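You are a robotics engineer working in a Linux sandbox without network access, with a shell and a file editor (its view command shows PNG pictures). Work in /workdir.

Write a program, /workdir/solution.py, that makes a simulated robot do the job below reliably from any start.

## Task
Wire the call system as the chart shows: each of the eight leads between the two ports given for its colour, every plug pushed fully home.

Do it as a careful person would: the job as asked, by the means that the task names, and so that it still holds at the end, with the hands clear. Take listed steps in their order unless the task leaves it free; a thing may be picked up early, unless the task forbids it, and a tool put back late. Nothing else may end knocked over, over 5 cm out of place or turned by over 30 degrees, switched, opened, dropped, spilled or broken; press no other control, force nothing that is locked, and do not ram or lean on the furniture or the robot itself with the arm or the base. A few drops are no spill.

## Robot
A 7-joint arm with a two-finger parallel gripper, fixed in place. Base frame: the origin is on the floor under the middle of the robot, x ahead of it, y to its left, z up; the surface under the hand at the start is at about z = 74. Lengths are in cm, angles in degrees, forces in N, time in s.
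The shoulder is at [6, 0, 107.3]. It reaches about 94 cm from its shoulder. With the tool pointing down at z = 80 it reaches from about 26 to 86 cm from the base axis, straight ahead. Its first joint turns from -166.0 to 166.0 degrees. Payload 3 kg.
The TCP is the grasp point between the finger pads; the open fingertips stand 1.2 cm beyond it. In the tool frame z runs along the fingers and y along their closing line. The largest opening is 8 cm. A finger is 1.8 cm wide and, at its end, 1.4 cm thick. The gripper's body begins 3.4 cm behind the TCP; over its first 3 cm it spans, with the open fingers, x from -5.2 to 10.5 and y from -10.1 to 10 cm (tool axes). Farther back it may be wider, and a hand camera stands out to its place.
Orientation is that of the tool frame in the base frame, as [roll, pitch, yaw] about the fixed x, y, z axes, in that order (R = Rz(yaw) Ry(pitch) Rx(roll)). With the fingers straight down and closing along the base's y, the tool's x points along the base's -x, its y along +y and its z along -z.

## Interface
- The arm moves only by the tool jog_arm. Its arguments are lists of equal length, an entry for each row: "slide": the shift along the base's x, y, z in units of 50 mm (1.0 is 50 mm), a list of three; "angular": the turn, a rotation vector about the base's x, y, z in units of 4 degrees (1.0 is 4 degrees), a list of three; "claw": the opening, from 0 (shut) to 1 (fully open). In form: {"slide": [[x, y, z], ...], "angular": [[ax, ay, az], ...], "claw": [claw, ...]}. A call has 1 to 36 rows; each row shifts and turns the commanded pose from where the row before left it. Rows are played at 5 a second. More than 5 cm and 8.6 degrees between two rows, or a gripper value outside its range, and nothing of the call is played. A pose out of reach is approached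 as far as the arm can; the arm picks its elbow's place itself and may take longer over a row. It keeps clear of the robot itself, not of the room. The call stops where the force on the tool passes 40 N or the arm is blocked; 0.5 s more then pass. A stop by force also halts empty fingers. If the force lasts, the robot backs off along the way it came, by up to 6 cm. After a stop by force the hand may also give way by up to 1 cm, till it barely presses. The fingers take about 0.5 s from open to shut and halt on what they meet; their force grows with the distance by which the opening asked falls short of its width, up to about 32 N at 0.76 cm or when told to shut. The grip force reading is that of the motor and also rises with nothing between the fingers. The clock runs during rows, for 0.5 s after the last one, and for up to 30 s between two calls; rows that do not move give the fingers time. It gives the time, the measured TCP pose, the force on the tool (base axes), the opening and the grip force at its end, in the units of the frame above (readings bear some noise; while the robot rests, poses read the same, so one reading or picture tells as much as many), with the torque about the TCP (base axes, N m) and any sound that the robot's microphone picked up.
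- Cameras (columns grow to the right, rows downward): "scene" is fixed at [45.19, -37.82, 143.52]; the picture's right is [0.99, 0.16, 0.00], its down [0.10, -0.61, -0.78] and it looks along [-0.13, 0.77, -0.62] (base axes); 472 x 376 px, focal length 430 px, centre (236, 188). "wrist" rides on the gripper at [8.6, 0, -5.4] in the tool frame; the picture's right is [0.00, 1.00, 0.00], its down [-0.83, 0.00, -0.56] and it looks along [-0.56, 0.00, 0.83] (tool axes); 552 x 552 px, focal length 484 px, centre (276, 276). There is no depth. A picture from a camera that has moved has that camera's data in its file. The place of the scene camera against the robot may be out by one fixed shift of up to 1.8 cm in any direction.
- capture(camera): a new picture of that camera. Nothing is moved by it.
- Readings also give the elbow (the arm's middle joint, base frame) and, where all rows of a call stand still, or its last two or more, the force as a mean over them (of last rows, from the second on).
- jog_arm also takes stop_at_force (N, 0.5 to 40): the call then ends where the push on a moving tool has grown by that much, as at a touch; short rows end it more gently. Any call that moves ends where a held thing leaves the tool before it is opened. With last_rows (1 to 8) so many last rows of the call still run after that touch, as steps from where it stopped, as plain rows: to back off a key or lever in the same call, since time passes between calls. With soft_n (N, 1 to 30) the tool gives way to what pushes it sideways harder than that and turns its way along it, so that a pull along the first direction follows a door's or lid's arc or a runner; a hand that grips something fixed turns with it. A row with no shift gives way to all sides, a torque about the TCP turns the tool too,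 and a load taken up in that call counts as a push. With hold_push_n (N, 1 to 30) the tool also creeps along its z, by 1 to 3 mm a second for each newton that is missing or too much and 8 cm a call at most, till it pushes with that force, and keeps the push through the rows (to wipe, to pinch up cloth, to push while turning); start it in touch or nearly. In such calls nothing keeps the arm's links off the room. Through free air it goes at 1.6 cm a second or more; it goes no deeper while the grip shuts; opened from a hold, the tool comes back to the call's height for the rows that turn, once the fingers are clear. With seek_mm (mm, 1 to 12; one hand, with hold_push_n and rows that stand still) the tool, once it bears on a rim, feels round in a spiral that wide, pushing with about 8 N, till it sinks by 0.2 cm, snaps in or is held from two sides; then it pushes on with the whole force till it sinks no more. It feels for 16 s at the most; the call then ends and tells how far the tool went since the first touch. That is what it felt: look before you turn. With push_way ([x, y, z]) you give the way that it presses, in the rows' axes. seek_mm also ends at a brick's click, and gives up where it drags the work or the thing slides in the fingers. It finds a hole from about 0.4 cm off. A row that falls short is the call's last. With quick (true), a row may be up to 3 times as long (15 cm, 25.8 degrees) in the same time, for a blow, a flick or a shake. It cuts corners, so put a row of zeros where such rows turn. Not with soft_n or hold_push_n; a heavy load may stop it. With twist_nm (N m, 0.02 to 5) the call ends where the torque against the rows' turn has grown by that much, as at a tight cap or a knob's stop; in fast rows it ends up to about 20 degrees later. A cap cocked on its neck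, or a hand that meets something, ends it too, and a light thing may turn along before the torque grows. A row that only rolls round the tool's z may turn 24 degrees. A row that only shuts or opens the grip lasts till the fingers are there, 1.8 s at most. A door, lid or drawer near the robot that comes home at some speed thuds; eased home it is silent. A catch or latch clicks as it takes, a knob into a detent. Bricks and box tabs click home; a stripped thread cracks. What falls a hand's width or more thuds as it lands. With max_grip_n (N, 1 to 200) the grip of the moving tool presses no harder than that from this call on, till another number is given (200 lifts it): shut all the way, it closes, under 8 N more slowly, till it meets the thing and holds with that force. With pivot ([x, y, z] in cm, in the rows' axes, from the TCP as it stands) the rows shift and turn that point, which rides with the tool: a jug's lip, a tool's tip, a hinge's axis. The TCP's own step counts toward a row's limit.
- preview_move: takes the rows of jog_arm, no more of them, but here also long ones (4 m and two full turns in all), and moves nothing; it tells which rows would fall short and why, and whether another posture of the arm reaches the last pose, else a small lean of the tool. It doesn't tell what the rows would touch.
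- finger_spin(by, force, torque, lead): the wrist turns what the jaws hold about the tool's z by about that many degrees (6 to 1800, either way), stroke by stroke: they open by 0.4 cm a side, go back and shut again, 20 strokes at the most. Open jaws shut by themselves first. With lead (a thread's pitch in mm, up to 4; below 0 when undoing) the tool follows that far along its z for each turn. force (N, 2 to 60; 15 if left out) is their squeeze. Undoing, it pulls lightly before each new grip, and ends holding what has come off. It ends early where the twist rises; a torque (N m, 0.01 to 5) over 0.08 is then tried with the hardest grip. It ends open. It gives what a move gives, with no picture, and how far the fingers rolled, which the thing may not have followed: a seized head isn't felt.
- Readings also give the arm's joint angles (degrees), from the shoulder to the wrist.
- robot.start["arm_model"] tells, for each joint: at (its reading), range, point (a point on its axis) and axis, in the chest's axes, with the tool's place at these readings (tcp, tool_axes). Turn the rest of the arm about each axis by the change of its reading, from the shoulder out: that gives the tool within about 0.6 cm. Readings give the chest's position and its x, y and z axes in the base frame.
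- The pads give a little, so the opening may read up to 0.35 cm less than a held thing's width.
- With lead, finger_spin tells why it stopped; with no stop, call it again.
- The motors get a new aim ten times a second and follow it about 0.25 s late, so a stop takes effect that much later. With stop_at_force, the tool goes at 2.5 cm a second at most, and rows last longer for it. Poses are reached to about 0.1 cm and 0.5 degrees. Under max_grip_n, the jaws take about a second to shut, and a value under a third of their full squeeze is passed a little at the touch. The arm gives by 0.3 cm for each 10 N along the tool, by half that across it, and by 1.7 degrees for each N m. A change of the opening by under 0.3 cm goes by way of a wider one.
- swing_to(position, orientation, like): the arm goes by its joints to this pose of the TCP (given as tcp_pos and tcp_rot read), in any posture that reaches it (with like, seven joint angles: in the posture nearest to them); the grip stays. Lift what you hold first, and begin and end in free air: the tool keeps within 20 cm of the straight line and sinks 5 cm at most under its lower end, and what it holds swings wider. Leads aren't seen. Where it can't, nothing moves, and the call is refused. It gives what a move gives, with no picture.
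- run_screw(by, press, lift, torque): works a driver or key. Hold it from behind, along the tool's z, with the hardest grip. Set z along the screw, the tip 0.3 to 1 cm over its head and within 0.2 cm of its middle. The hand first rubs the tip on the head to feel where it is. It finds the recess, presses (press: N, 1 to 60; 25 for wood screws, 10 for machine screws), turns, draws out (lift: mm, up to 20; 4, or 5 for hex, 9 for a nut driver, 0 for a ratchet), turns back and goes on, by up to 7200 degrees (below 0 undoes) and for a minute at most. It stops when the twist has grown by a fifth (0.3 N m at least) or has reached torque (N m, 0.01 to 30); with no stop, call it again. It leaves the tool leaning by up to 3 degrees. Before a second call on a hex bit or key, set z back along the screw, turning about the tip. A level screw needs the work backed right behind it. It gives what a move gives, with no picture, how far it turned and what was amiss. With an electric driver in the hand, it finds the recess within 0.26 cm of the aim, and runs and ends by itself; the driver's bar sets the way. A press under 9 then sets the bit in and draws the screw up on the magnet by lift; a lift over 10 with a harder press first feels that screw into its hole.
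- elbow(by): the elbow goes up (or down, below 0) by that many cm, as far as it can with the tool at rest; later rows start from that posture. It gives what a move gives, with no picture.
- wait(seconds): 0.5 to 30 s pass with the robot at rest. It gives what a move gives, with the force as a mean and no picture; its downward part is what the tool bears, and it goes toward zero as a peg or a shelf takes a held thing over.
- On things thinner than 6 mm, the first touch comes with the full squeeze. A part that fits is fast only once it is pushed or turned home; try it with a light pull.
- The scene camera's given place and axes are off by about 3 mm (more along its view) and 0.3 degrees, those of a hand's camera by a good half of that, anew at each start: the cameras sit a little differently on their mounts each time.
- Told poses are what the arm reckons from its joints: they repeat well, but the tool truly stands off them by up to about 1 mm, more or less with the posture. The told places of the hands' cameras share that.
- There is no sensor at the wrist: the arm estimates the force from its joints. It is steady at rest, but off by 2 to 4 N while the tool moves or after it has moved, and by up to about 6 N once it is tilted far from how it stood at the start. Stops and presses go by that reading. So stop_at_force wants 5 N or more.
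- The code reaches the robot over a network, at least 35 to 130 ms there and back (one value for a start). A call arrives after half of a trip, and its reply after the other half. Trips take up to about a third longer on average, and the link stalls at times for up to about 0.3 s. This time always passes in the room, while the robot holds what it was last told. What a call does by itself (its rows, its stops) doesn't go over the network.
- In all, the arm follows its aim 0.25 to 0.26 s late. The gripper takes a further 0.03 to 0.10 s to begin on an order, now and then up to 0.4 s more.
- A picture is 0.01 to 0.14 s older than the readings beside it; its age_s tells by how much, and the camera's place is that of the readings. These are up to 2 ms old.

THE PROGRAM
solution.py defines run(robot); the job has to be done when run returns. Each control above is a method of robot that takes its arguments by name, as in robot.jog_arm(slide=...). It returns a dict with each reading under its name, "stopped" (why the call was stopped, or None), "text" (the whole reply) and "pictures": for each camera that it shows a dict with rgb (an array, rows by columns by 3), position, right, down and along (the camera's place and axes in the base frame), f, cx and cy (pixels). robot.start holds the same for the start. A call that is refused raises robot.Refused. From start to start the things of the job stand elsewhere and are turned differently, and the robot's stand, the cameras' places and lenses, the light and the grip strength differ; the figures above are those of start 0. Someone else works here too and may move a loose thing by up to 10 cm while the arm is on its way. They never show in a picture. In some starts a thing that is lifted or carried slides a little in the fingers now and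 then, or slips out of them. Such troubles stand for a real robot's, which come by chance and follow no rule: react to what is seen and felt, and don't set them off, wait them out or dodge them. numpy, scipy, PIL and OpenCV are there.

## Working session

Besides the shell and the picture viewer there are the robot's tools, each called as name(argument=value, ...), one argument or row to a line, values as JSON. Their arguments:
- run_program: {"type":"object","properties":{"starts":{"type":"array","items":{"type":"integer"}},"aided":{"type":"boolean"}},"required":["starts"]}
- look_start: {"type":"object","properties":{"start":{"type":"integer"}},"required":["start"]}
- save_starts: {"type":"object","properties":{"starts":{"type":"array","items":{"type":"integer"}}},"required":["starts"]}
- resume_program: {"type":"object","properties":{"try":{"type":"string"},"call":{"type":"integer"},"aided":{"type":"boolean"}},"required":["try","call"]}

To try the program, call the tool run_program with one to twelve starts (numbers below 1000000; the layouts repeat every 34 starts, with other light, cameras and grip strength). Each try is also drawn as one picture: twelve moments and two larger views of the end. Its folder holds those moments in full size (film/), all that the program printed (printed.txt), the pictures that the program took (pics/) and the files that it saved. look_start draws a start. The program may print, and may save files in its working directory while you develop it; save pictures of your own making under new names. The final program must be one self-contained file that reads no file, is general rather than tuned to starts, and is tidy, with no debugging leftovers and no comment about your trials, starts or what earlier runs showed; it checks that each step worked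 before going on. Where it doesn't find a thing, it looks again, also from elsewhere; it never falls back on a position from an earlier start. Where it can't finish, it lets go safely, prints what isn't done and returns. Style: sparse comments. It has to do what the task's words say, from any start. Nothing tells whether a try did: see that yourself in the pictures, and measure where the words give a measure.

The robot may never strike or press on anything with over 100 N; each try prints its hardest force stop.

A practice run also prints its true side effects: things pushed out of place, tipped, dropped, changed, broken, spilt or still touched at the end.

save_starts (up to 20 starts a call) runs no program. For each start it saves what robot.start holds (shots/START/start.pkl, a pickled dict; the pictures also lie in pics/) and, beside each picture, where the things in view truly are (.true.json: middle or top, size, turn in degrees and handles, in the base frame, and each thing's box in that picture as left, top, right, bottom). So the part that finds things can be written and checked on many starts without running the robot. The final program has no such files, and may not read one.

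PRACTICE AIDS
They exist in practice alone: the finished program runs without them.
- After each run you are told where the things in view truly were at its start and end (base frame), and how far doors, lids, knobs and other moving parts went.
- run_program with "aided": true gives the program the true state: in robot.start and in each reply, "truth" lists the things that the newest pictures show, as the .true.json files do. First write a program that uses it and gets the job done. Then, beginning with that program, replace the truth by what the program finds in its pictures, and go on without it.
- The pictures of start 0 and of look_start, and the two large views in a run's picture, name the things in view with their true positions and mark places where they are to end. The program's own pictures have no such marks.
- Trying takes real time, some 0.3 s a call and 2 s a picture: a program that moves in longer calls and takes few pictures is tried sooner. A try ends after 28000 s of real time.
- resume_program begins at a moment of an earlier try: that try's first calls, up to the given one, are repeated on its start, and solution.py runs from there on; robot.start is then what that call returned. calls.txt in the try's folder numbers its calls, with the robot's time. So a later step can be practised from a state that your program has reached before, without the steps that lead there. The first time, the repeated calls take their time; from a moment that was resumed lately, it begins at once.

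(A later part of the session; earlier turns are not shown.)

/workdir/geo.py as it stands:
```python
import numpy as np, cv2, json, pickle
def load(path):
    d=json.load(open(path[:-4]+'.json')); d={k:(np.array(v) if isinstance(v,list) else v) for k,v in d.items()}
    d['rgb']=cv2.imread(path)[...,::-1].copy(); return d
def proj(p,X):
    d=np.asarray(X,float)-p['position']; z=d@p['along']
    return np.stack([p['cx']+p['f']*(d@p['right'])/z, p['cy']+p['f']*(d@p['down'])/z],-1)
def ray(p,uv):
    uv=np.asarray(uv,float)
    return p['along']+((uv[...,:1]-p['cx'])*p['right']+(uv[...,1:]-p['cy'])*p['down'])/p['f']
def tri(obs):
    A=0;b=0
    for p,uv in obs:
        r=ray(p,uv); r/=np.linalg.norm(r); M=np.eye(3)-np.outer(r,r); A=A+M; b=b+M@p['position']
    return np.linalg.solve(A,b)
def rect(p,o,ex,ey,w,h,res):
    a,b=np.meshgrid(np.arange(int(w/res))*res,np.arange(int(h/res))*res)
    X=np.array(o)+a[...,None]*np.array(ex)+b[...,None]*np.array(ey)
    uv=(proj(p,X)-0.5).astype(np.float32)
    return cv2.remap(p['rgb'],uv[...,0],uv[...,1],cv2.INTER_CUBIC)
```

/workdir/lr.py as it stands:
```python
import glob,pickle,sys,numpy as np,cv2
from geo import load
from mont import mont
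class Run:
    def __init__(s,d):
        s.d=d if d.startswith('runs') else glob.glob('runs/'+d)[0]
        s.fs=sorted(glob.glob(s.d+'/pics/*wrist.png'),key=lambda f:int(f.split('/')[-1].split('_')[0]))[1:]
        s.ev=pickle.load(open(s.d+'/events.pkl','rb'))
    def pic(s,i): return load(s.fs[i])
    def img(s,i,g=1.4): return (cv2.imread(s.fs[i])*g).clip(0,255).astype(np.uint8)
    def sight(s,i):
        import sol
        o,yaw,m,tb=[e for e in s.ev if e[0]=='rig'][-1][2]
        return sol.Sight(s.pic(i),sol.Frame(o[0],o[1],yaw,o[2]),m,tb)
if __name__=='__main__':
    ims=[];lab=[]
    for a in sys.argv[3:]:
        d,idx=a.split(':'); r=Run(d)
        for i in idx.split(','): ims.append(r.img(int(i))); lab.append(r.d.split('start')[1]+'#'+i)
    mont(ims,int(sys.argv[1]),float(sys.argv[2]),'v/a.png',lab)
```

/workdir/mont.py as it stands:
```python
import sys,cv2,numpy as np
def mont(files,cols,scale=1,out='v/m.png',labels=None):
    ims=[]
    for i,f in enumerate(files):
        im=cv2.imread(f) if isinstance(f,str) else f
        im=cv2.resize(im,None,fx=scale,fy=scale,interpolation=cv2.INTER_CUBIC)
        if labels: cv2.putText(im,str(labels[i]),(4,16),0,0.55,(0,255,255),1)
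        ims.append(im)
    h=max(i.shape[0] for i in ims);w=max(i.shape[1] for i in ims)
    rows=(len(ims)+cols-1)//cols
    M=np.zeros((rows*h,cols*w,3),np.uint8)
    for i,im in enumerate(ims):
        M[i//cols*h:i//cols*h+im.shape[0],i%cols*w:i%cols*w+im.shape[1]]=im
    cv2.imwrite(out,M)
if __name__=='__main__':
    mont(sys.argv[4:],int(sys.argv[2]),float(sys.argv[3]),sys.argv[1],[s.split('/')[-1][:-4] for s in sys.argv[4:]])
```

run_program(
  starts=[12,4,1,2,3,5,7,8,9,10,11,13],
)

```text
start 12: the program ran to its end; ended at 948 s after 432 calls; force stops 0; side effects: none; picture: runs/028_start12/film.png
truly, at the start (base frame, cm): white lead middle [-1.2, 59.2, 74.3]; white plug middle [8.5, 66.2, 74.6], turned -65.0 degrees; white plug middle [10.4, 62.2, 74.6], turned -65.0 degrees; pink lead middle [17.6, 48.8, 74.3]; pink plug middle [21.8, 60.3, 74.6], turned -31.0 degrees; pink plug middle [25.6, 58.1, 74.6], turned -31.0 degrees; purple lead middle [19.0, 39.0, 74.3]; purple plug middle [22.9, 50.3, 74.6], turned -29.0 degrees; purple plug middle [26.7, 48.2, 74.6], turned -29.0 degrees; green lead middle [25.0, 33.6, 74.4]; green plug middle [30.5, 44.5, 74.6], turned -35.0 degrees; green plug middle [34.0, 41.8, 74.6], turned -44.0 degrees; red lead middle [28.7, 30.5, 74.3]; red plug middle [39.5, 35.5, 74.6], turned -74.0 degrees; red plug middle [40.8, 31.3, 74.6], turned -76.0 degrees; blue lead middle [43.6, 19.5, 74.3]
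truly, at the end (base frame, cm): white lead middle [26.7, 46.0, 75.4]; white plug middle [30.7, 57.8, 77.3], turned -46.0 degrees; white plug middle [39.9, 48.7, 77.5], turned -45.0 degrees; pink lead middle [14.4, 58.8, 76.1]; pink plug middle [15.8, 73.0, 77.5], turned -44.0 degrees; pink plug middle [25.0, 63.9, 77.5], turned -45.0 degrees; purple lead middle [21.1, 53.8, 75.9]; purple plug middle [18.8, 69.7, 77.5], turned -45.0 degrees; purple plug middle [36.8, 51.8, 77.5], turned -45.0 degrees; green lead middle [28.2, 45.7, 75.6]; green plug middle [28.0, 60.9, 77.5], turned -45.0 degrees; green plug middle [43.1, 45.9, 77.5], turned -45.0 degrees; red lead middle [49.4, 26.1, 76.4]; red plug middle [49.0, 39.6, 77.5], turned -45.0 degrees; red plug middle [66.2, 22.4, 77.5], turned -46.0 degrees; blue lead middle [42.9, 30.3, 75.7]
All eight leads are plugged in.

start 4: the program ran to its end; ended at 908 s after 408 calls; force stops 0; side effects: none; picture: runs/028_start4/film.png
truly, at the start (base frame, cm): white lead middle [2.3, 53.6, 74.3]; white plug middle [10.5, 62.4, 74.6], turned -53.0 degrees; white plug middle [13.1, 58.9, 74.6], turned -53.0 degrees; pink lead middle [11.8, 40.5, 74.3]; pink plug middle [18.1, 51.1, 74.6], turned -41.0 degrees; pink plug middle [21.4, 48.2, 74.6], turned -41.0 degrees; purple lead middle [20.7, 39.4, 74.3]; purple plug middle [28.0, 48.9, 74.6], turned -48.0 degrees; purple plug middle [31.0, 45.6, 74.6], turned -48.0 degrees; green lead middle [29.7, 32.4, 74.3]; green plug middle [36.8, 42.3, 74.6], turned -46.0 degrees; green plug middle [39.9, 39.2, 74.6], turned -46.0 degrees; red lead middle [35.7, 20.3, 74.3]; red plug middle [40.8, 30.9, 74.6], turned -42.0 degrees; red plug middle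 [44.8, 28.5, 74.6], turned -35.0 degrees; blue lead middle [41.3, 21.1, 74.3]
truly, at the end (base frame, cm): white lead middle [31.0, 41.6, 75.5]; white plug middle [34.3, 54.3, 77.5], turned -45.0 degrees; white plug middle [43.4, 45.2, 77.5], turned -45.0 degrees; pink lead middle [15.8, 56.6, 75.6]; pink plug middle [19.4, 69.6, 77.5], turned -45.0 degrees; pink plug middle [28.5, 60.3, 77.5], turned -45.0 degrees; purple lead middle [24.5, 50.4, 75.8]; purple plug middle [22.4, 66.2, 77.5], turned -44.0 degrees; purple plug middle [40.4, 48.2, 77.5], turned -45.0 degrees; green lead middle [31.5, 42.3, 75.6]; green plug middle [31.5, 57.4, 77.5], turned -45.0 degrees; green plug middle [46.6, 42.4, 77.5], turned -45.0 degrees; red lead middle [54.1, 20.3, 76.2]; red plug middle [52.5, 36.1, 77.5], turned -45.0 degrees; red plug middle [69.7, 18.9, 77.6], turned -46.0 degrees; blue lead middle [45.7, 26.8, 75.7]
All eight leads are plugged in.

start 1: the program ran to its end; ended at 2483 s after 1502 calls; force stops 1, the hardest at 40 N; side effects: none; picture: runs/028_start1/film.png
truly, at the start (base frame, cm): white lead middle [42.4, 50.7, 74.3]; white plug middle [54.0, 47.4, 74.6], turned -116.0 degrees; white plug middle [52.0, 43.5, 74.6], turned -116.0 degrees; pink lead middle [37.5, 28.3, 74.5]; pink plug middle [46.1, 36.8, 74.6], turned -48.0 degrees; pink plug middle [48.4, 33.9, 74.6], turned -56.0 degrees; purple lead middle [34.7, 31.8, 74.4]; purple plug middle [46.1, 27.8, 74.6], turned -116.0 degrees; purple plug middle [44.1, 24.8, 74.7], turned -117.0 degrees; green lead middle [42.1, 20.6, 74.4]; green plug middle [54.1, 18.3, 74.6], turned -107.0 degrees; green plug middle [52.6, 14.3, 74.6], turned -112.0 degrees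; red lead middle [37.2, 8.4, 74.3]; red plug middle [49.1, 10.0, 74.6], turned -93.0 degrees; red plug middle [48.8, 5.6, 74.6], turned -93.0 degrees; blue lead middle [35.8, 0.4, 74.3]
truly, at the end (base frame, cm): white lead middle [46.4, 24.7, 75.9]; white plug middle [57.6, 29.2, 77.5], turned -95.0 degrees; white plug middle [57.5, 16.5, 77.5], turned -96.0 degrees; pink lead middle [48.3, 39.0, 75.9]; pink plug middle [57.8, 50.4, 77.5], turned -88.0 degrees; pink plug middle [57.8, 37.5, 77.5], turned -89.0 degrees; purple lead middle [34.3, 26.3, 75.8]; purple plug middle [38.1, 20.3, 75.1], turned 152.0 degrees; purple plug middle [44.8, 33.7, 74.9], turned 124.0 degrees; green lead middle [48.3, 25.1, 75.9]; green plug middle [57.8, 33.3, 77.5], turned -90.0 degrees; green plug middle [57.9, 12.1, 77.5], turned -92.0 degrees; red lead middle [47.8, -8.1, 75.9]; blue lead middle [47.3, -1.1, 75.7]; blue plug middle [57.8, 7.7, 77.5], turned -90.0 degrees; orange lead middle [46.2, -19.7, 75.6]
Not done: purple plug in sender VIDEO, purple plug in computer VIDEO

start 2: the program ran to its end; ended at 1041 s after 505 calls; force stops 0; side effects: none; picture: runs/028_start2/film.png
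truly, at the start (base frame, cm): white lead middle [35.0, 40.2, 74.2]; white plug middle [44.5, 47.5, 74.6], turned -63.0 degrees; white plug middle [46.5, 43.6, 74.6], turned -63.0 degrees; pink lead middle [44.8, 44.2, 74.7]; pink plug middle [57.0, 44.1, 74.6], turned -102.0 degrees; pink plug middle [56.1, 39.8, 74.6], turned -102.0 degrees; purple lead middle [47.2, 19.3, 74.4]; purple plug middle [57.9, 24.4, 74.6], turned -74.0 degrees; purple plug middle [59.2, 20.2, 74.6], turned -73.0 degrees; green lead middle [36.6, 17.8, 74.5]; green plug middle [48.6, 18.3, 74.6], turned -97.0 degrees; green plug middle [48.6, 15.0, 74.6], turned -93.0 degrees; red lead middle [39.3, 12.5, 74.3]; red plug middle [51.1, 10.0, 74.6], turned -111.0 degrees; red plug middle [49.5, 6.4, 74.6], turned -107.0 degrees; blue lead middle [40.0, -3.4, 74.3]
truly, at the end (base frame, cm): white lead middle [53.0, 27.4, 76.1]; white plug middle [62.6, 29.1, 77.5], turned -90.0 degrees; pink lead middle [53.8, 40.8, 76.0]; pink plug middle [62.9, 50.5, 77.5], turned 91.0 degrees; pink plug middle [62.9, 37.5, 77.5], turned 90.0 degrees; purple lead middle [52.8, 33.0, 76.4]; purple plug middle [62.6, 46.0, 77.5], turned -90.0 degrees; purple plug middle [62.6, 20.7, 77.5], turned -90.0 degrees; green lead middle [52.2, 23.6, 75.6]; green plug middle [62.9, 33.3, 77.5], turned -90.0 degrees; blue lead middle [51.3, 1.3, 75.7]; yellow plug middle [62.9, -29.4, 77.5], turned -90.0 degrees
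All eight leads are plugged in.

start 3: the program ran to its end; ended at 955 s after 448 calls; force stops 0; side effects: none; picture: runs/028_start3/film.png
truly, at the start (base frame, cm): white lead middle [0.9, 54.4, 74.3]; white plug middle [5.8, 65.4, 74.6], turned -35.0 degrees; white plug middle [9.4, 62.9, 74.6], turned -35.0 degrees; pink lead middle [7.1, 49.2, 74.3]; pink plug middle [13.2, 59.9, 74.6], turned -40.0 degrees; pink plug middle [16.5, 57.0, 74.6], turned -40.0 degrees; purple lead middle [17.3, 49.5, 74.3]; purple plug middle [25.2, 58.5, 74.6], turned -52.0 degrees; purple plug middle [27.9, 55.1, 74.6], turned -52.0 degrees; green lead middle [17.4, 38.3, 74.3]; green plug middle [27.4, 47.7, 74.6], turned -55.0 degrees; green plug middle [26.5, 42.9, 74.6], turned -38.0 degrees; red lead middle [22.7, 34.2, 74.4]; red plug middle [31.6, 39.8, 74.6], turned -79.0 degrees; red plug middle [35.4, 37.3, 74.6], turned -69.0 degrees; blue lead middle [40.6, 22.4, 74.3]
truly, at the end (base frame, cm): white lead middle [23.7, 49.0, 75.5]; white plug middle [27.2, 61.3, 77.4], turned -45.0 degrees; white plug middle [36.3, 52.3, 77.5], turned -45.0 degrees; pink lead middle [8.9, 63.6, 75.7]; pink plug middle [12.3, 76.6, 77.5], turned -45.0 degrees; pink plug middle [21.5, 67.5, 77.5], turned -45.0 degrees; purple lead middle [19.1, 56.7, 76.0]; purple plug middle [15.3, 73.3, 77.5], turned -44.0 degrees; purple plug middle [33.3, 55.3, 77.5], turned -45.0 degrees; green lead middle [23.6, 50.9, 75.4]; green plug middle [24.5, 64.5, 77.5], turned -45.0 degrees; green plug middle [39.5, 49.4, 77.5], turned -46.0 degrees; red lead middle [46.2, 28.8, 75.9]; red plug middle [45.4, 43.2, 77.4], turned -46.0 degrees; red plug middle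 [62.7, 25.9, 77.5], turned -46.0 degrees; blue lead middle [43.2, 31.8, 75.7]
All eight leads are plugged in.

start 5: the program ran to its end; ended at 969 s after 462 calls; force stops 0; side effects: none; picture: runs/028_start5/film.png
truly, at the start (base frame, cm): white lead middle [6.9, 57.4, 74.3]; white plug middle [12.5, 68.0, 74.6], turned -38.0 degrees; white plug middle [16.0, 65.3, 74.6], turned -38.0 degrees; pink lead middle [10.3, 51.5, 74.6]; pink plug middle [21.2, 56.7, 74.6], turned 117.0 degrees; pink plug middle [22.0, 52.8, 74.6], turned 93.0 degrees; purple lead middle [21.2, 45.4, 74.3]; purple plug middle [32.3, 49.3, 74.6], turned -79.0 degrees; purple plug middle [33.3, 45.0, 74.6], turned -81.0 degrees; green lead middle [31.0, 25.7, 74.3]; green plug middle [34.0, 37.7, 74.6], turned -25.0 degrees; green plug middle [37.8, 35.8, 74.6], turned -26.0 degrees; red lead middle [34.7, 23.4, 74.4]; red plug middle [41.4, 33.3, 74.6], turned -40.0 degrees; red plug middle [44.4, 30.7, 74.6], turned -45.0 degrees; blue lead middle [47.5, 19.7, 74.3]
truly, at the end (base frame, cm): white lead middle [30.6, 41.9, 75.8]; white plug middle [34.3, 54.3, 77.5], turned -46.0 degrees; white plug middle [43.4, 45.2, 77.5], turned -45.0 degrees; pink lead middle [17.5, 55.6, 76.0]; pink plug middle [19.4, 69.5, 77.5], turned -45.0 degrees; pink plug middle [28.6, 60.4, 77.5], turned -45.0 degrees; purple lead middle [23.5, 52.2, 76.2]; purple plug middle [22.3, 66.2, 77.5], turned -45.0 degrees; purple plug middle [40.3, 48.2, 77.5], turned -45.0 degrees; green lead middle [37.2, 41.1, 76.4]; green plug middle [31.6, 57.4, 77.5], turned -44.0 degrees; green plug middle [46.6, 42.3, 77.5], turned -45.0 degrees; red lead middle [53.1, 24.7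, 76.4]; red plug middle [52.5, 36.1, 77.5], turned -46.0 degrees; red plug middle [69.7, 18.9, 77.5], turned -48.0 degrees; blue lead middle [46.5, 26.1, 75.5]
All eight leads are plugged in.

start 7: the program ran to its end; ended at 1718 s after 840 calls; force stops 0; side effects: none; picture: runs/028_start7/film.png
truly, at the start (base frame, cm): white lead middle [3.5, 46.9, 74.3]; white plug middle [6.7, 58.8, 74.6], turned -24.0 degrees; white plug middle [10.2, 56.4, 74.6], turned -25.0 degrees; pink lead middle [11.0, 52.1, 74.3]; pink plug middle [20.3, 59.8, 74.6], turned -59.0 degrees; pink plug middle [22.7, 56.1, 74.6], turned -59.0 degrees; purple lead middle [19.8, 43.5, 74.3]; purple plug middle [26.6, 53.4, 74.6], turned -45.0 degrees; purple plug middle [29.7, 50.2, 74.6], turned -45.0 degrees; green lead middle [31.0, 31.8, 74.4]; green plug middle [30.9, 43.8, 74.6], turned -13.0 degrees; green plug middle [34.2, 43.6, 74.6], turned -3.0 degrees; red lead middle [32.6, 30.1, 74.4]; red plug middle [40.2, 39.9, 74.6], turned -52.0 degrees; red plug middle [42.6, 36.0, 74.6], turned -42.0 degrees; blue lead middle [36.4, 21.5, 74.3]
truly, at the end (base frame, cm): white lead middle [35.0, 48.3, 76.2]; white plug middle [30.8, 57.8, 77.6], turned -45.0 degrees; pink lead middle [12.4, 60.1, 75.7]; pink plug middle [15.8, 73.1, 77.5], turned -45.0 degrees; pink plug middle [25.0, 63.9, 77.5], turned -45.0 degrees; purple lead middle [20.9, 54.0, 75.7]; purple plug middle [18.8, 69.7, 77.5], turned -44.0 degrees; purple plug middle [36.8, 51.8, 77.5], turned -45.0 degrees; green lead middle [35.9, 46.2, 77.7]; green plug middle [28.1, 60.7, 77.5], turned -39.0 degrees; red lead middle [50.6, 32.2, 77.6]; red plug middle [66.1, 22.5,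 77.5], turned -51.0 degrees; blue plug middle [55.1, 33.8, 77.5], turned -45.0 degrees; orange lead middle [56.2, 16.3, 75.7]; orange plug middle [60.9, 27.7, 77.4], turned -47.0 degrees; orange plug middle [69.2, 19.4, 77.5], turned -46.0 degrees
All eight leads are plugged in.

start 8: the program ran to its end; ended at 846 s after 384 calls; force stops 0; side effects: none; picture: runs/028_start8/film.png
truly, at the start (base frame, cm): white lead middle [1.3, 54.1, 74.2]; white plug middle [7.4, 64.4, 74.6], turned -41.0 degrees; white plug middle [10.7, 61.6, 74.6], turned -41.0 degrees; pink lead middle [14.3, 60.2, 74.3]; pink plug middle [21.4, 70.3, 74.6], turned -49.0 degrees; pink plug middle [24.3, 67.0, 74.6], turned -49.0 degrees; purple lead middle [17.9, 47.4, 74.3]; purple plug middle [25.0, 57.0, 74.6], turned -47.0 degrees; purple plug middle [28.0, 53.8, 74.6], turned -47.0 degrees; green lead middle [29.3, 35.9, 74.4]; green plug middle [31.7, 47.8, 74.6], turned -20.0 degrees; green plug middle [35.8, 46.4, 74.6], turned -20.0 degrees; red lead middle [39.6, 34.7, 74.5]; red plug middle [47.6, 43.7, 74.6], turned -58.0 degrees; red plug middle [49.9, 39.9, 74.6], turned -58.0 degrees; blue lead middle [32.3, 28.6, 74.3]
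truly, at the end (base frame, cm): white lead middle [27.2, 52.3, 75.8]; white plug middle [30.8, 64.9, 77.5], turned -45.0 degrees; white plug middle [39.8, 55.8, 77.5], turned -46.0 degrees; pink lead middle [14.5, 66.3, 75.7]; pink plug middle [15.8, 80.2, 77.5], turned -45.0 degrees; pink plug middle [25.0, 71.0, 77.5], turned -46.0 degrees; purple lead middle [20.2, 62.0, 75.9]; purple plug middle [18.8, 76.8, 77.5], turned -45.0 degrees; purple plug middle [36.8, 58.9, 77.5], turned -45.0 degrees; green lead middle [31.6, 51.4, 76.2]; green plug middle [28.0, 68.0, 77.5], turned -44.0 degrees; green plug middle [43.1, 53.0, 77.5], turned -45.0 degrees; red lead middle [49.6, 32.8, 76.5]; red plug middle [48.9, 46.7, 77.4], turned -46.0 degrees; red plug middle [66.2, 29.5, 77.5], turned -45.0 degrees; blue lead middle [42.2, 40.3, 76.1]
All eight leads are plugged in.

start 9: the program ran to its end; ended at 899 s after 419 calls; force stops 0; side effects: none; picture: runs/028_start9/film.png
truly, at the start (base frame, cm): white lead middle [-6.3, 55.9, 74.2]; white plug middle [1.8, 64.8, 74.6], turned -53.0 degrees; white plug middle [4.5, 61.3, 74.6], turned -53.0 degrees; pink lead middle [4.5, 54.3, 74.3]; pink plug middle [13.1, 63.0, 74.6], turned -55.0 degrees; pink plug middle [15.6, 59.4, 74.6], turned -55.0 degrees; purple lead middle [13.5, 44.7, 74.3]; purple plug middle [22.4, 52.8, 74.6], turned -59.0 degrees; purple plug middle [24.7, 49.0, 74.6], turned -59.0 degrees; green lead middle [21.3, 38.0, 74.3]; green plug middle [29.9, 46.7, 74.6], turned -55.0 degrees; green plug middle [32.4, 43.1, 74.6], turned -55.0 degrees; red lead middle [31.0, 33.2, 74.3]; red plug middle [38.1, 42.9, 74.6], turned -46.0 degrees; red plug middle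 [41.1, 39.6, 74.6], turned -47.0 degrees; blue lead middle [29.0, 26.6, 74.4]
truly, at the end (base frame, cm): white lead middle [23.8, 48.7, 75.9]; white plug middle [27.2, 61.3, 77.5], turned -45.0 degrees; white plug middle [36.3, 52.3, 77.5], turned -45.0 degrees; pink lead middle [10.9, 62.6, 75.8]; pink plug middle [12.3, 76.6, 77.5], turned -45.0 degrees; pink plug middle [21.5, 67.5, 77.5], turned -45.0 degrees; purple lead middle [16.5, 58.6, 76.1]; purple plug middle [15.3, 73.3, 77.5], turned -45.0 degrees; purple plug middle [33.2, 55.3, 77.5], turned -45.0 degrees; green lead middle [24.3, 49.4, 75.9]; green plug middle [24.5, 64.5, 77.5], turned -45.0 degrees; green plug middle [39.5, 49.4, 77.5], turned -45.0 degrees; red lead middle [47.0, 27.4, 76.1]; red plug middle [45.4, 43.2, 77.5], turned -45.0 degrees; red plug middle [62.7, 25.9, 77.5], turned -45.0 degrees; blue lead middle [39.6, 33.1, 75.6]
All eight leads are plugged in.

start 10: the program ran to its end; ended at 957 s after 462 calls; force stops 0; side effects: none; picture: runs/028_start10/film.png
truly, at the start (base frame, cm): white lead middle [-6.4, 51.9, 74.2]; white plug middle [2.2, 60.2, 74.6], turned -56.0 degrees; white plug middle [4.7, 56.6, 74.6], turned -56.0 degrees; pink lead middle [3.2, 51.6, 74.3]; pink plug middle [12.3, 60.1, 74.6], turned -62.0 degrees; pink plug middle [14.3, 56.2, 74.6], turned -62.0 degrees; purple lead middle [15.9, 38.3, 74.3]; purple plug middle [19.1, 49.9, 74.6], turned -26.0 degrees; purple plug middle [23.1, 47.9, 74.6], turned -27.0 degrees; green lead middle [25.2, 39.9, 74.3]; green plug middle [32.6, 49.9, 74.6], turned -48.0 degrees; green plug middle [35.4, 46.5, 74.6], turned -48.0 degrees; red lead middle [24.9, 31.1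, 74.3]; red plug middle [33.9, 39.0, 74.6], turned -60.0 degrees; red plug middle [36.2, 35.2, 74.6], turned -60.0 degrees; blue lead middle [39.1, 21.3, 74.4]
truly, at the end (base frame, cm): white lead middle [23.7, 48.8, 75.9]; white plug middle [27.2, 61.3, 77.5], turned -45.0 degrees; white plug middle [36.2, 52.3, 77.5], turned -47.0 degrees; pink lead middle [9.2, 63.4, 75.7]; pink plug middle [12.3, 76.6, 77.5], turned -45.0 degrees; pink plug middle [21.5, 67.5, 77.5], turned -45.0 degrees; purple lead middle [17.6, 57.3, 75.9]; purple plug middle [15.3, 73.3, 77.5], turned -45.0 degrees; purple plug middle [33.2, 55.3, 77.5], turned -45.0 degrees; green lead middle [24.4, 49.3, 75.8]; green plug middle [24.5, 64.5, 77.5], turned -45.0 degrees; green plug middle [39.5, 49.4, 77.5], turned -45.0 degrees; red lead middle [47.1, 27.4, 76.1]; red plug middle [45.5, 43.2, 77.5], turned -45.0 degrees; red plug middle [62.7, 25.9, 77.5], turned -45.0 degrees; blue lead middle [39.2, 33.3, 75.7]
All eight leads are plugged in.

start 11: the program ran to its end; ended at 1105 s after 485 calls; force stops 1, the hardest at 40 N; side effects: none; picture: runs/028_start11/film.png
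truly, at the start (base frame, cm): white lead middle [60.5, -1.0, 74.3]; white plug middle [71.6, -5.6, 74.6], turned -123.0 degrees; white plug middle [69.2, -9.3, 74.6], turned -123.0 degrees; pink lead middle [47.9, 0.0, 74.2]; pink plug middle [58.5, -6.3, 74.6], turned -131.0 degrees; pink plug middle [55.6, -9.6, 74.6], turned -131.0 degrees; purple lead middle [49.8, -13.5, 74.3]; purple plug middle [60.2, -19.5, 74.6], turned -130.0 degrees; purple plug middle [57.4, -22.8, 74.6], turned -130.0 degrees; green lead middle [40.9, -22.8, 74.3]; green plug middle [52.0, -27.5, 74.6], turned -119.0 degrees; green plug middle [49.9, -31.3, 74.6], turned -119.0 degrees; red lead middle [31.1, -26.9, 74.3]; red plug middle [43.1, -28.3, 74.6], turned -107.0 degrees; red plug middle [41.7, -32.5, 74.6], turned -107.0 degrees; blue lead middle [22.4, -30.8, 74.3]
truly, at the end (base frame, cm): white lead middle [53.2, -19.6, 75.7]; white plug middle [64.9, -23.7, 77.5], turned -135.0 degrees; pink lead middle [67.1, -5.4, 75.7]; pink plug middle [80.2, -8.8, 77.5], turned -135.0 degrees; pink plug middle [71.0, -18.0, 77.5], turned -135.0 degrees; purple lead middle [60.8, -14.0, 76.1]; purple plug middle [76.8, -11.8, 77.5], turned -135.0 degrees; purple plug middle [58.9, -29.7, 77.5], turned -136.0 degrees; green lead middle [53.2, -20.6, 75.6]; green plug middle [68.0, -20.9, 77.5], turned -135.0 degrees; red lead middle [30.9, -43.5, 76.3]; red plug middle [29.5, -59.2, 77.5], turned -135.0 degrees; orange lead middle [22.7, -49.7, 75.6]; orange plug middle [26.5, -62.1, 77.4], turned -136.0 degrees; yellow lead middle [23.1, -50.3, 75.9]; yellow plug middle [23.6, -65.2, 77.5], turned -135.0 degrees
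All eight leads are plugged in.

start 13: the program ran to its end; ended at 1114 s after 539 calls; force stops 0; side effects: none; picture: runs/028_start13/film.png
truly, at the start (base frame, cm): white lead middle [-1.9, 61.1, 74.3]; white plug middle [6.7, 69.4, 74.6], turned -56.0 degrees; white plug middle [9.1, 65.7, 74.6], turned -56.0 degrees; pink lead middle [4.4, 43.5, 74.3]; pink plug middle [10.7, 54.0, 74.6], turned -42.0 degrees; pink plug middle [14.0, 51.0, 74.6], turned -41.0 degrees; purple lead middle [14.3, 53.0, 74.3]; purple plug middle [19.3, 63.9, 74.6], turned -35.0 degrees; purple plug middle [22.9, 61.3, 74.6], turned -35.0 degrees; green lead middle [24.1, 42.9, 74.3]; green plug middle [31.2, 52.9, 74.6], turned -46.0 degrees; green plug middle [34.3, 49.7, 74.6], turned -46.0 degrees; red lead middle [31.3, 27.0, 74.3]; red plug middle [32.7, 38.9, 74.6], turned -18.0 degrees; red plug middle [36.9, 37.6, 74.6], turned -18.0 degrees; blue lead middle [40.6, 20.3, 74.3]
truly, at the end (base frame, cm): white lead middle [23.7, 48.8, 75.7]; white plug middle [27.3, 61.3, 77.5], turned -45.0 degrees; white plug middle [36.3, 52.3, 77.5], turned -45.0 degrees; pink lead middle [8.5, 64.0, 75.8]; pink plug middle [12.3, 76.6, 77.5], turned -45.0 degrees; pink plug middle [21.5, 67.5, 77.5], turned -46.0 degrees; purple lead middle [17.3, 57.6, 75.9]; purple plug middle [15.3, 73.3, 77.5], turned -44.0 degrees; purple plug middle [33.2, 55.3, 77.5], turned -45.0 degrees; green lead middle [24.5, 49.3, 75.7]; green plug middle [24.5, 64.5, 77.5], turned -45.0 degrees; green plug middle [39.5, 49.4, 77.5], turned -45.0 degrees; red lead middle [47.1, 27.3, 76.1]; red plug middle [45.5, 43.1, 77.5], turned -44.0 degrees; red plug middle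 [62.7, 25.9, 77.5], turned -45.0 degrees; blue lead middle [39.2, 33.3, 75.7]
All eight leads are plugged in.
```

```bash
cd /workdir; python3 sl.py '028_start*' | cut -c1-260
```

```text
== runs/028_start1/log.txt ['2473', '#513']
   13 #3  order (blue yellow orange red pink green white purple)
  ok: blue blue yellow yellow orange orange red
   391 #52 red 1 #55(-7.3 -1.4 0.5 y62 p0 r-2) g0.78 TAKE1.06 insT SEATED computer POWER 8 !reach SNAG SWING
  ok: pink
   488 #63 pink 1 #66(-4.4 31.0 0.6 y10 p-2 r6) g7.04 #69p0.14@-9 30 b4.6 !LIM40(-9 30 1) TAKE0.35 spot -12 37
  ok: pink green green
   678 #87 white 1 #90(-5.9 35.9 0.6 y-17 p-2 r144) g4.49 #93(-5.1 37.1 0.6 y-26 p-2 r43) g22.68 #96p0.51@-15 39 b9.1 TAKE0.35 spot -14 35
  ok: white white
   846 #110 purple 3 #113(-8.3 17.1 0.7 y-57 p-8 r-3) g12.31 #116(-9.5 15.3 0.6 y-51 p-3 r3) g11.40 #119p0.32@-12 23 b7.1 TAKE0.35 spot -20 36 !F(-17 28 2)
   903 #123 purple 3 #126(-10.3 17.6 0.9 y-46 p-5 r14) g0.95 #129(-10.9 20.8 0.8 y-54 p-12 r0) g1.31 TAKE2.05 !F(-12 16 9) spot -12 1 !F(-12 15 9)
   955 #132 purple 1 #135(-8.3 17.5 0.8 y-79 p-15 r-1) gnone #138(-12.7 15.7 0.6 y-69 p-8 r-0) g1.11 #141p0.55@-10 26 b8.6 #144p1.23@-15 23 b7.6 #147p0.89@-17 30 b14.6 TAKE0.35 spot -8 31 !F(-15 31 3)
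   1020 #149 purple 1 #152(-7.4 23.7 0.9 y-46 p-20 r1) g1.26 #155(-9.7 18.7 0.7 y-30 p-7 r0) g0.65 TAKE1.92 !F(-12 17 9) spot -21 19 !F(-17 18 9) !F(-16 18 3)
   1072 #158 purple 1 #161(-6.4 20.8 1.1 y-72 p-26 r-0) gnone #164(-14.6 15.0 1.1 y1 p9 r3) g0.28 diagonal 2.18 2.27 !F(-15 15 2) pressed 2.18 [0.11 -0.07 -0.45] (0.20 0.40 2.60) TAKE2.08
   1112 #166 purple 1 #169(-6.1 20.3 1.0 y-72 p-24 r-2) gnone #172(-13.5 15.7 1.2 y11 p-5 r25) g1.40 #175p0.40@-9 27 b8.1 #178p1.29@-16 15 b2.6 #181p0.98@-14 22 b11.6 TAKE0.35 spot -12 26 !F(-16 27 3)
   1175 #183 purple 1 #186(-8.0 21.4 0.9 y-52 p-21 r1) g2.72 #189(-11.8 16.7 1.0 y40 p-1 r41) g2.03 #192p0.25@-12 26 b6.1 #195p1.51@-14 15 b2.6 #198p0.85@-18 23 b14.6 TAKE0.35 spot -16 33 !F(-16 29 3)
  ok: purple
   1286 #205 purple 1 #208(-10.7 18.9 1.0 y69 p-2 r47) g2.75 #211p1.08@-12 16 b2.6 #214p0.95@-19 26 b16.1
   1306 #215 purple 1 #218(-10.7 18.9 1.0 y69 p-2 r47) g2.40 #221p1.28@-12 16 b2.6 #224p0.95@-19 26 b16.1 TAKE0.35
   1352 #226 purple 1 #229(-11.2 18.9 1.0 y57 p-2 r43) g3.44 #232p1.91@-13 17 b2.6 #235p0.98@-19 26 b16.6 TAKE0.35
   1398 #237 purple 1 #240(-11.2 19.0 1.0 y54 p-1 r42) g4.71 #243p2.00@-13 17 b2.6 #246p0.95@-19 26 b16.1 PULL OUT sender VIDEO g0.00 TAKE1.92 !POP(-4 36 5) spot -23 26
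   1468 #253 purple 3 #256(-11.0 19.1 1.0 y57 p-4 r27) g2.91 #259(-21.4 27.0 1.2 y22 p3 r-25) g0.20 diagonal 2.18 2.24 pressed 2.27 [0.13 0.22 -0.33] (0.70 0.20 5.20) TAKE2.18
   1518 #263 purple 3 #266(-11.1 19.2 1.0 y57 p-4 r27) g2.92 #269(-21.2 27.3 1.2 y14 p3 r-23) g0.61 diagonal 2.18 2.27 pressed 2.27 [-0.00 0.00 -0.26] (-1.40 -0.50 3.50) TAKE2.18
   1565 #273 purple 3 #276(-11.0 19.1 1.0 y56 p-2 r34) g2.40 #279(-21.2 27.6 1.2 y19 p1 r-23) g1.17 #282p3.30@-13 17 b2.6 #285p0.81@-18 23 b14.1 #288p0.39@-21 24 b8.1 TAKE0.35 spot -20 44 !F(-24 33 2)
   1647 #292 purple 3 #295(-12.7 19.1 1.0 y-23 p-18 r-3) g2.68 not seen close not seen close #304p1.19@-15 21 b4.1 #307p0.68@-20 28 b12.1 TAKE0.35 spot -16 6 !F(-24 15 2) !F(-24 17 1)
   1728 #311 purple 3 #314(-13.1 18.9 1.2 y-44 p-7 r76) g3.63 #317(-20.5 25.5 0.9 y-7 p-1 r89) g2.50 #320p0.35@-18 20 b6.1 #323p0.26@-25 24 b5.6 TAKE0.35 spot -23 9 !F(-27 16 3)
   1796 #327 purple 3 #330(-13.2 19.4 1.2 y-34 p-4 r84) g3.07 #333(-19.0 26.3 0.9 y-23 p0 r89) g2.74 #336p0.42@-20 20 b7.1 #339p1.36@-22 27 b3.6 #342pinf TAKE0.35 spot -19 2 !F(-25 3 2)
   1877 #346 purple 3 #349(-12.7 19.6 1.0 y-21 p-1 r79) g2.62 #352(-23.6 9.1 0.5 y-59 p-1 r-1) g0.26 !F(-24 9 3) TAKE-1
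   1941 #361 purple 8 !reach SWING not seen close not seen close
   1975 #370 purple 3 #373(-12.6 19.9 1.1 y-21 p3 r-4) g1.41 #376(-17.5 9.6 1.4 y-26 p28 r-16) gnone #379p0.50@-19 17 b9.6 #382p14.75@-20 11 b2.6 #385pinf !F(-12 20 3) TAKE-1
   2032 #388 purple 2 #391(-13.1 20.3 1.3 y-23 p7 r29) g6.30 #394(-18.6 9.1 1.1 y-114 p0 r110) gnone #397p0.47@-20 18 b9.1 #400p4.69@-18 12 b3.6 #403pinf TAKE0.38 spot -17 15 !F(-22 17 4) !F(-21 18 2)
   2096 #407 purple 3 #410(-13.2 20.3 1.5 y-15 p14 r26) g5.90 #413(-19.4 7.7 1.1 y-115 p-3 r116) gnone #416p0.57@-21 17 b10.1 #419p1.43@-18 10 b2.6 #422pinf TAKE0.35 spot -18 28 !F(-24 22 4)
   2157 #424 purple 1 #427(-13.5 20.4 1.3 y-15 p7 r26) g5.79 #430(-21.0 9.9 1.0 y-124 p-0 r-48) gnone #433p0.46@-21 19 b8.6 #436p6.98@-20 12 b2.6 #439pinf TAKE0.35 spot -16 15 !F(-22 18 3) !F(-22 19 1)
   2219 #441 purple 1 #444(-13.5 20.6 1.5 y-12 p13 r23) g6.58 #447(-21.0 10.0 1.0 y-122 p-0 r-50) gnone #450p0.46@-22 19 b9.1 #453p1.66@-20 12 b2.6 #456pinf TAKE0.35 spot -12 5 !F(-22 16 3)
   2281 #458 purple 1 #461(-13.6 20.6 1.5 y-7 p13 r21) g4.98 #464(-21.1 10.0 1.1 y-116 p0 r123) gnone #467p0.45@-18 20 b4.6 #470p2.06@-20 12 b2.6 #473pinf TAKE0.35 spot -20 23 !F(-19 20 2)
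   2344 #475 purple 1 #478(-13.6 20.7 1.4 y-5 p15 r19) g5.88 #481(-21.2 9.8 1.1 y-117 p0 r122) gnone #484p0.47@-21 18 b8.6 #487p1.55@-20 12 b2.6 #490pinf TAKE0.35 spot -17 8 !F(-22 17 3)
   2406 #492 purple 1 #495(-14.1 21.6 1.5 y18 p16 r9) g2.15 #498(-21.2 9.9 1.1 y-118 p1 r124) gnone #501p0.43@-21 18 b8.6 #504p1.51@-20 12 b2.6 #507pinf TAKE0.00
== runs/028_start10/log.txt ['948', '#122']
   14 #3  order (yellow orange red blue pink purple green white)
  ok: yellow yellow orange orange red red blue blue pink pink purple purple green
   655 #79 green 1 #82(-4.3 6.8 0.5 y-6 p-1 r-6) g0.53 TAKE0.00
   685 #84 green 1 #87(-3.9 7.0 0.5 y0 p-1 r-4) g1.14 #90p0.08@-8 7 b3.6 TAKE0.37 spot -14 12
  ok: green white
   844 #105 white 1 #108(-20.0 34.8 0.6 y88 p2 r11) g2.00 #111p0.37@-20 28 b6.6 TAKE0.35 spot -18 24
  ok: white
== runs/028_start11/log.txt ['1096', '#126']
   15 #3  order (orange blue yellow red pink green white purple)
  ok: orange orange blue
   200 #29 blue 1 #32(-12.7 -6.7 0.5 y44 p-3 r-6) g0.32 TAKE1.48 !left(-13 -7 4) LOST
  ok: blue yellow yellow
   385 #49 red 1 #52(-13.6 -1.5 0.6 y43 p1 r-1) g0.69 !LIM40(-14 -3 2) TAKE0.00
   420 #54 red 1 #57(-13.3 -1.1 0.5 y41 p0 r-1) g1.39 #60(-13.7 0.7 0.6 y31 p1 r0) g6.59 #63p0.24@-16 -4 b4.1 TAKE0.35 spot -21 -4
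  ok: red red pink pink green green white
   856 #100 white 1 #103(-7.4 34.4 0.7 y49 p-8 r5) g0.24 TAKE1.52 insF0.96 -0.03 0.19 spot -20 24
  ok: white purple purple
== runs/028_start12/log.txt ['939', '#112']
   14 #3  order (yellow orange red blue pink purple green white)
  ok: yellow yellow orange
   200 #29 orange 1 #32(-17.1 -19.3 0.5 y12 p-1 r0) g0.14 !F(-17 -20 2) TAKE-1
  ok: orange red red blue blue pink pink purple purple green green
   756 #89 white 1 #92(-12.7 36.1 0.5 y-19 p-3 r0) g0.16 TAKE1.54 !F(-14 22 14) spot -11 23
  ok: white white*
== runs/028_start13/log.txt ['1104', '#152']
   14 #3  order (yellow orange red blue green white purple pink)
  ok: yellow yellow orange
   212 #31 orange 3 #34(-10.1 -22.6 0.5 y26 p-2 r-0) g1.43 #37p1.59@-16 -25 b6.1 #40p0.88@-22 -32 b15.1 TAKE0.36
  ok: orange red red blue blue green green white white
   707 #87 purple 1 #90(-4.5 21.7 0.5 y10 p-0 r1) g13.91 #93(-5.2 26.1 0.5 y10 p-0 r4) g0.52 #96p0.62@-12 20 b7.6 TAKE0.36 spot -11 31 !F(-19 31 2)
   765 #98 purple 1 #101(-10.8 31.5 0.5 y14 p0 r5) g4.00 #104(-10.4 29.2 0.5 y-0 p-0 r-1) g3.87 #107p0.49@-15 30 b4.6 #110p0.48@-15 29 b5.1 TAKE0.36 spot -16 22
  ok: purple purple
   928 #124 pink 3 #127(-13.7 20.2 0.6 y11 p-0 r7) g31.07 #130(-12.8 19.2 1.0 y14 p-9 r-14) g2.72 #133p0.37@-21 20 b7.6 TAKE0.36 spot -21 26
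  ok: pink pink
== runs/028_start2/log.txt ['1032', '#133']
   13 #3  order (blue yellow orange red green white pink purple)
  ok: blue blue yellow yellow orange orange red red green green white white pink
   664 #79 pink 1 #82(-14.0 30.9 0.7 y103 p-3 r1) g0.00 TAKE1.10 insF0.37 -0.05 -0.09 pushF pushT SEATED sender SOUND 14
  ok: purple
   777 #92 purple 1 #95(-2.3 8.8 0.6 y-6 p3 r-3) gnone #98p0.39@-5 9 b3.1 TAKE0.33 spot -12 9 !F(-11 10 3)
   820 #100 purple 1 #103(-2.7 4.0 0.5 y-55 p1 r3) gnone #106p0.60@-9 12 b10.1 TAKE0.35 spot -8 18 !F(-15 21 2)
   867 #108 purple 1 #111(-3.9 17.7 0.6 y-10 p-0 r-3) gnone #114p0.29@-7 18 b3.6 PULL OUT sender VIDEO g0.00 TAKE1.93 !POP(-4 36 4) spot -22 20
  ok: purple purple
== runs/028_start3/log.txt ['946', '#117']
   13 #3  order (orange red blue yellow pink green purple white)
  ok: orange
   99 #19 orange 1 #22(-9.9 -32.4 0.6 y-20 p-1 r10) g1.08 #25p0.00@-12 -32 b2.6 TAKE0.62 spot -19 -33
  ok: orange red red blue blue yellow yellow pink pink green
   639 #80 green 1 #83(-4.2 -5.3 1.0 y16 p-20 r2) gnone #86p0.53@-13 -5 b10.1 TAKE0.35 spot -11 4
  ok: green purple purple white white
== runs/028_start4/log.txt ['899', '#103']
   13 #3  order (yellow orange red blue pink purple green white)
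  ok: yellow yellow orange orange red red blue blue pink
   498 #59 pink 1 #62(-14.2 23.4 0.5 y-60 p1 r1) g0.00 TAKE1.11 insF0.01 0.02 -0.09 pushT SEATED sound SCREEN 10
  ok: purple purple green green
   742 #84 white 1 #87(-13.1 36.9 0.5 y-9 p-3 r-1) g0.55 TAKE1.53 !left(-14 36 7) LOST
  ok: white white
== runs/028_start5/log.txt ['960', '#123']
   13 #3  order (blue yellow orange red purple green white pink)
  ok: blue blue yellow yellow orange orange red red purple purple green green white white
   729 #87 pink 1 #90(-9.7 28.2 0.6 y-17 p1 r-1) g0.00 TAKE1.09 !POP(-12 37 10) insF0.18 -0.00 -0.24 pushT SEATED sender SOUND 15 seat?computer VIDEO 2.07 q0.00 seat?computer VIDEO 2.74 q0.00 UNSEATED computer VIDEO
  ok: pink
   860 #106 purple 1 #109(-5.1 19.8 0.5 y-31 p-0 r-1) g2.14 #112p0.09@-8 21 b3.1 TAKE0.35 spot -14 22
  ok: purple
== runs/028_start7/log.txt ['1709', '#243']
   14 #3  order (yellow orange red blue pink purple green white)
  ok: yellow yellow orange
   213 #32 orange 1 #35(-4.6 -25.2 0.6 y18 p0 r1) g0.63 TAKE0.28
   244 #37 orange 1 #40(-2.8 -25.3 0.6 y-1 p0 r3) gnone #43p0.35@-8 -25 b5.1 TAKE0.35 spot -12 -31
  ok: orange red red
   439 #60 blue 1 #63(-11.1 -10.6 0.6 y-8 p2 r-3) g1.50 #66(-11.7 -14.9 0.6 y-9 p-0 r-3) g1.31 #69p0.28@-14 -10 b3.1 TAKE0.49 spot -20 -4
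  ok: blue blue pink pink purple purple
   777 #101 green 1 #104(-17.5 -0.6 0.7 y114 p0 r-1) g0.00 TAKE1.08 !POP(-13 21 13) insF0.46 0.01 0.11 pushF pushT SEATED sound LINE 13 seat?power OUT 2.01 q0.00 seat?power OUT 2.70 q0.00 UNSEATED power OUT 1
  ok: green
   920 #120 white 1 #123(-17.3 35.0 0.8 y14 p1 r47) g3.68 #126(-17.8 36.5 0.5 y9 p-0 r43) g10.08 #129p0.64@-26 33 b9.1 TAKE0.35 spot -16 43
   981 #131 white 1 #134(-17.7 37.5 0.5 y-34 p-6 r54) g10.65 #137(-16.7 39.5 0.4 y-36 p-4 r-2) g9.43 #140p0.45@-25 42 b8.1 TAKE0.35 spot -18 49
   1036 #142 white 1 #145(-18.2 46.7 0.4 y-14 p-5 r104) g1.88 #148(-17.0 48.2 0.6 y-24 p-0 r58) g18.19 #151p0.26@-23 48 b5.1 #154p0.24@-22 50 b5.6 TAKE0.35 spot -21 40
  ok: white*
   1181 #170 white 1 #173(-19.9 36.5 0.5 y5 p-8 r8) g0.30 TAKE1.50 insF1.50 -0.08 0.67 spot -12 23
   1275 #177 white 1 #180(-11.0 21.8 0.6 y-31 p-8 r-12) g0.03 diagonal 1.82 1.89 !F(-11 22 1) pressed 1.82 [-0.00 0.04 -0.26] (-0.70 -1.20 0.40) TAKE1.71
   1310 #182 white 1 #185(-10.8 21.8 0.6 y-30 p-8 r-12) g0.59 diagonal 1.78 1.89 !F(-11 22 1) pressed 1.82 [-0.02 0.13 -0.19] (-0.50 -2.40 3.70) TAKE1.71
  ok: white
   1420 #199 red 8 not seen close
   1439 #205 red 3 #208(-2.3 -25.9 1.8 y322 p-31 r6) gnone #211p1.21@-6 -18 b9.6 #214p0.91@-6 -17 b10.6 TAKE0.35 spot -14 -18
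   1503 #216 red 1 #219(-15.1 -15.8 0.6 y-2 p-1 r9) g0.12 TAKE1.12 !F(-13 -29 11) spot -12 -29
   1553 #222 red 1 #225(-12.8 -28.4 0.6 y-35 p-1 r-3) g0.00 TAKE1.12 !F(-13 -30 8) spot -23 -32 !F(-17 -30 8)
   1596 #228 red 1 #231(-15.2 -29.5 0.6 y-45 p-0 r-1) g0.11 TAKE1.12 !F(-13 -30 8) spot -22 -22
  ok: red
== runs/028_start8/log.txt ['837', '#98']
   14 #3  order (blue yellow orange red purple white pink green)
  ok: blue blue yellow yellow orange orange red red purple purple white white pink pink green green
== runs/028_start9/log.txt ['890', '#110']
   14 #3  order (blue yellow orange red purple green white pink)
   56 #14 blue 1 #17(-13.4 -11.1 0.5 y-29 p-0 r2) g1.27 #20(-15.6 -15.0 0.5 y-30 p-0 r4) g0.57 TAKE1.49 insT SEATED hub NET 1 1 !reach SNAG !reach SNAG !reach SNAG !reach SNAG !reach SNAG !reach SNAG !reach SWING
  ok: blue yellow yellow orange orange red red purple purple green green white white pink pink
```

```bash
cd /workdir; python3 lr.py 4 0.7 028_start1:2,108,113,120,121,126,130,131,135,143,152,156
```

```text
(no output)
```

View /workdir/v/a.png

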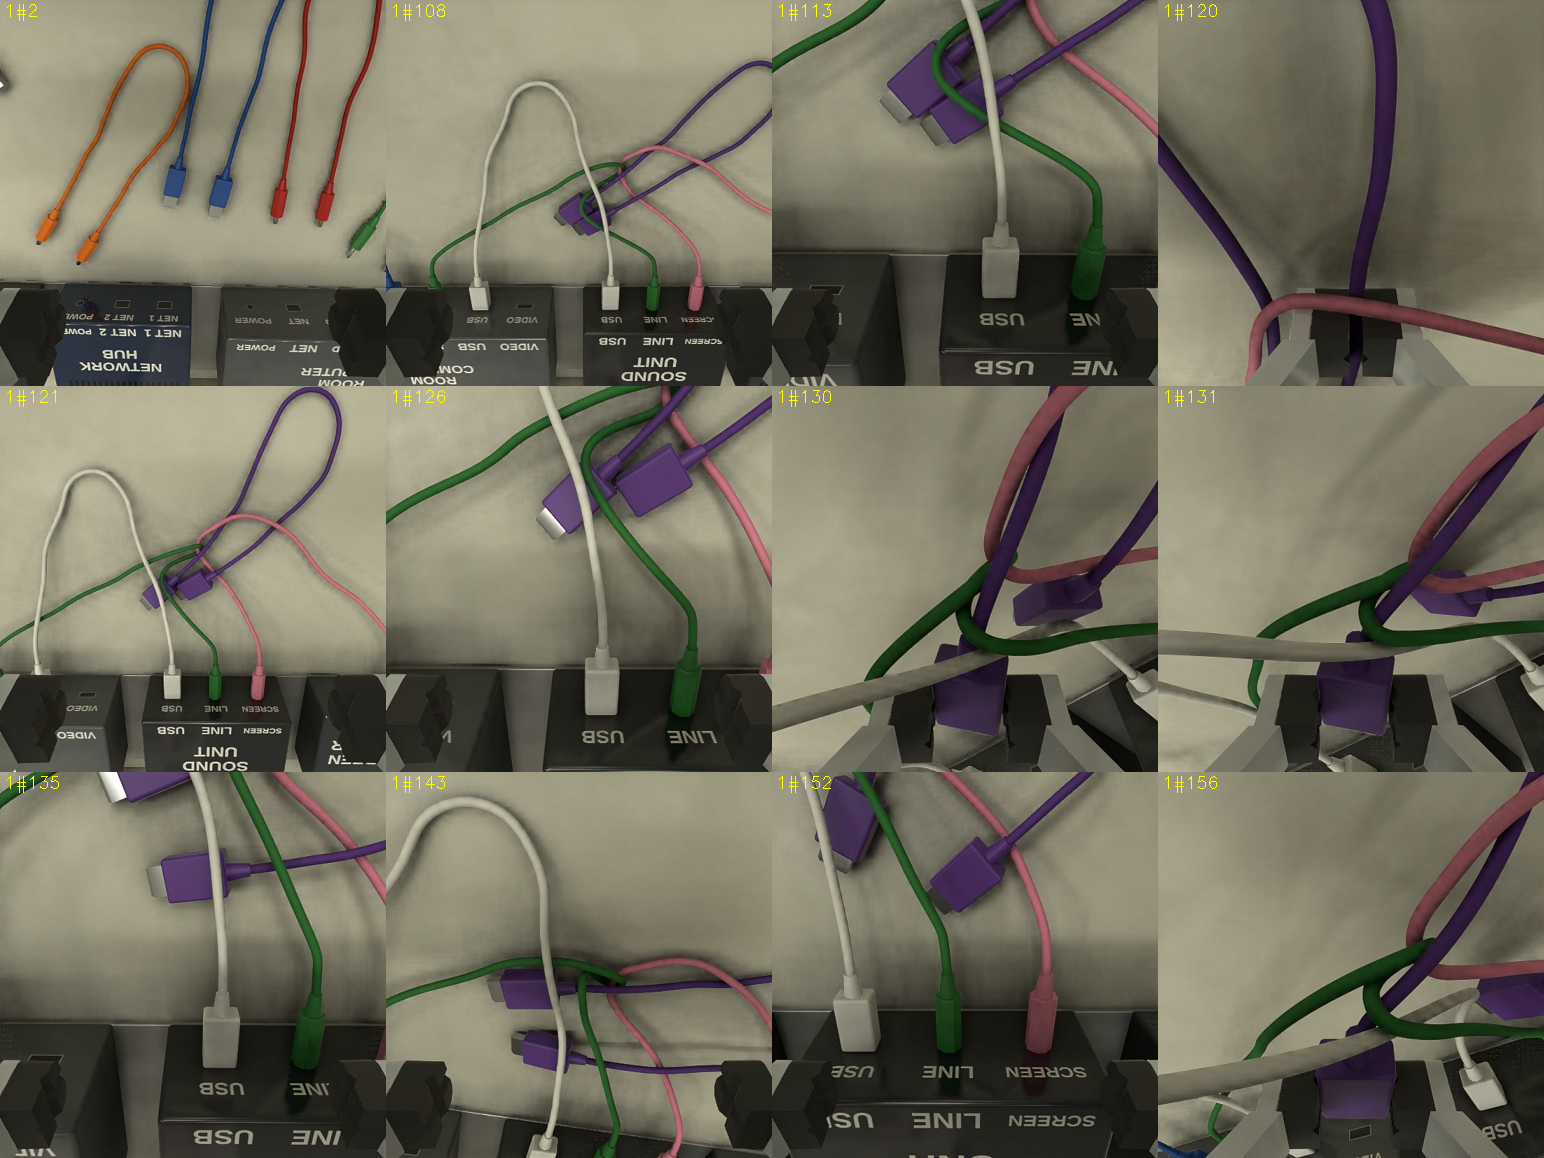

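```bash
cd /workdir; grep -n " find " runs/028_start1/log.txt | cut -c1-150 | sed -n 7,19p; python3 lr.py 4 0.7 028_start1:0,1,55,56,60,63,70,71,76,81,87,98
```

```text
48:334 #47 find red 1 (([-9.96 -0.52 0.58 -3.10] 0.88) ([-10.19 -4.92 0.58 -3.69] 0.90))
55:391 #52 find red 1 (([-7.38 -1.37 0.56 62.39] 0.82))
65:443 #58 find pink 1 (([-13.12 26.12 0.70 42.11] 0.82) ([-10.85 23.28 0.69 35.01] 0.83))
72:488 #63 find pink 1 (([-4.39 31.00 0.61 8.41] 0.85))
79:537 #72 find pink 2 (([-11.81 36.46 0.56 11.75] 0.67))
86:584 #77 find green 1 (([-6.14 8.64 0.54 -43.71] 0.85) ([-9.63 7.30 0.54 -54.13] 0.84))
93:632 #82 find green 1 (([-11.16 8.99 0.51 -56.32] 0.74))
100:678 #87 find white 1 (([-5.19 37.31 0.58 -24.08] 0.81) ([-5.96 35.81 0.60 -19.52] 0.83))
108:732 #98 find white 1 (([-10.71 38.27 0.61 -7.14] 0.92) ([-13.44 34.47 0.60 -0.57] 0.92))
115:791 #103 find white 1 (([-13.25 32.25 0.59 65.34] 0.91))
122:846 #110 find purple 3 (([-8.26 17.07 0.69 -57.80] 0.78) ([-9.44 15.31 0.59 -49.80] 0.86))
131:903 #123 find purple 3 (([-10.89 20.75 0.74 304.36] 0.60) ([-10.28 17.58 0.95 -46.68] 0.77))
141:955 #132 find purple 1 (([-8.12 17.45 0.54 -84.37] 0.85) ([-12.57 15.68 0.52 -72.31] 0.91))
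```

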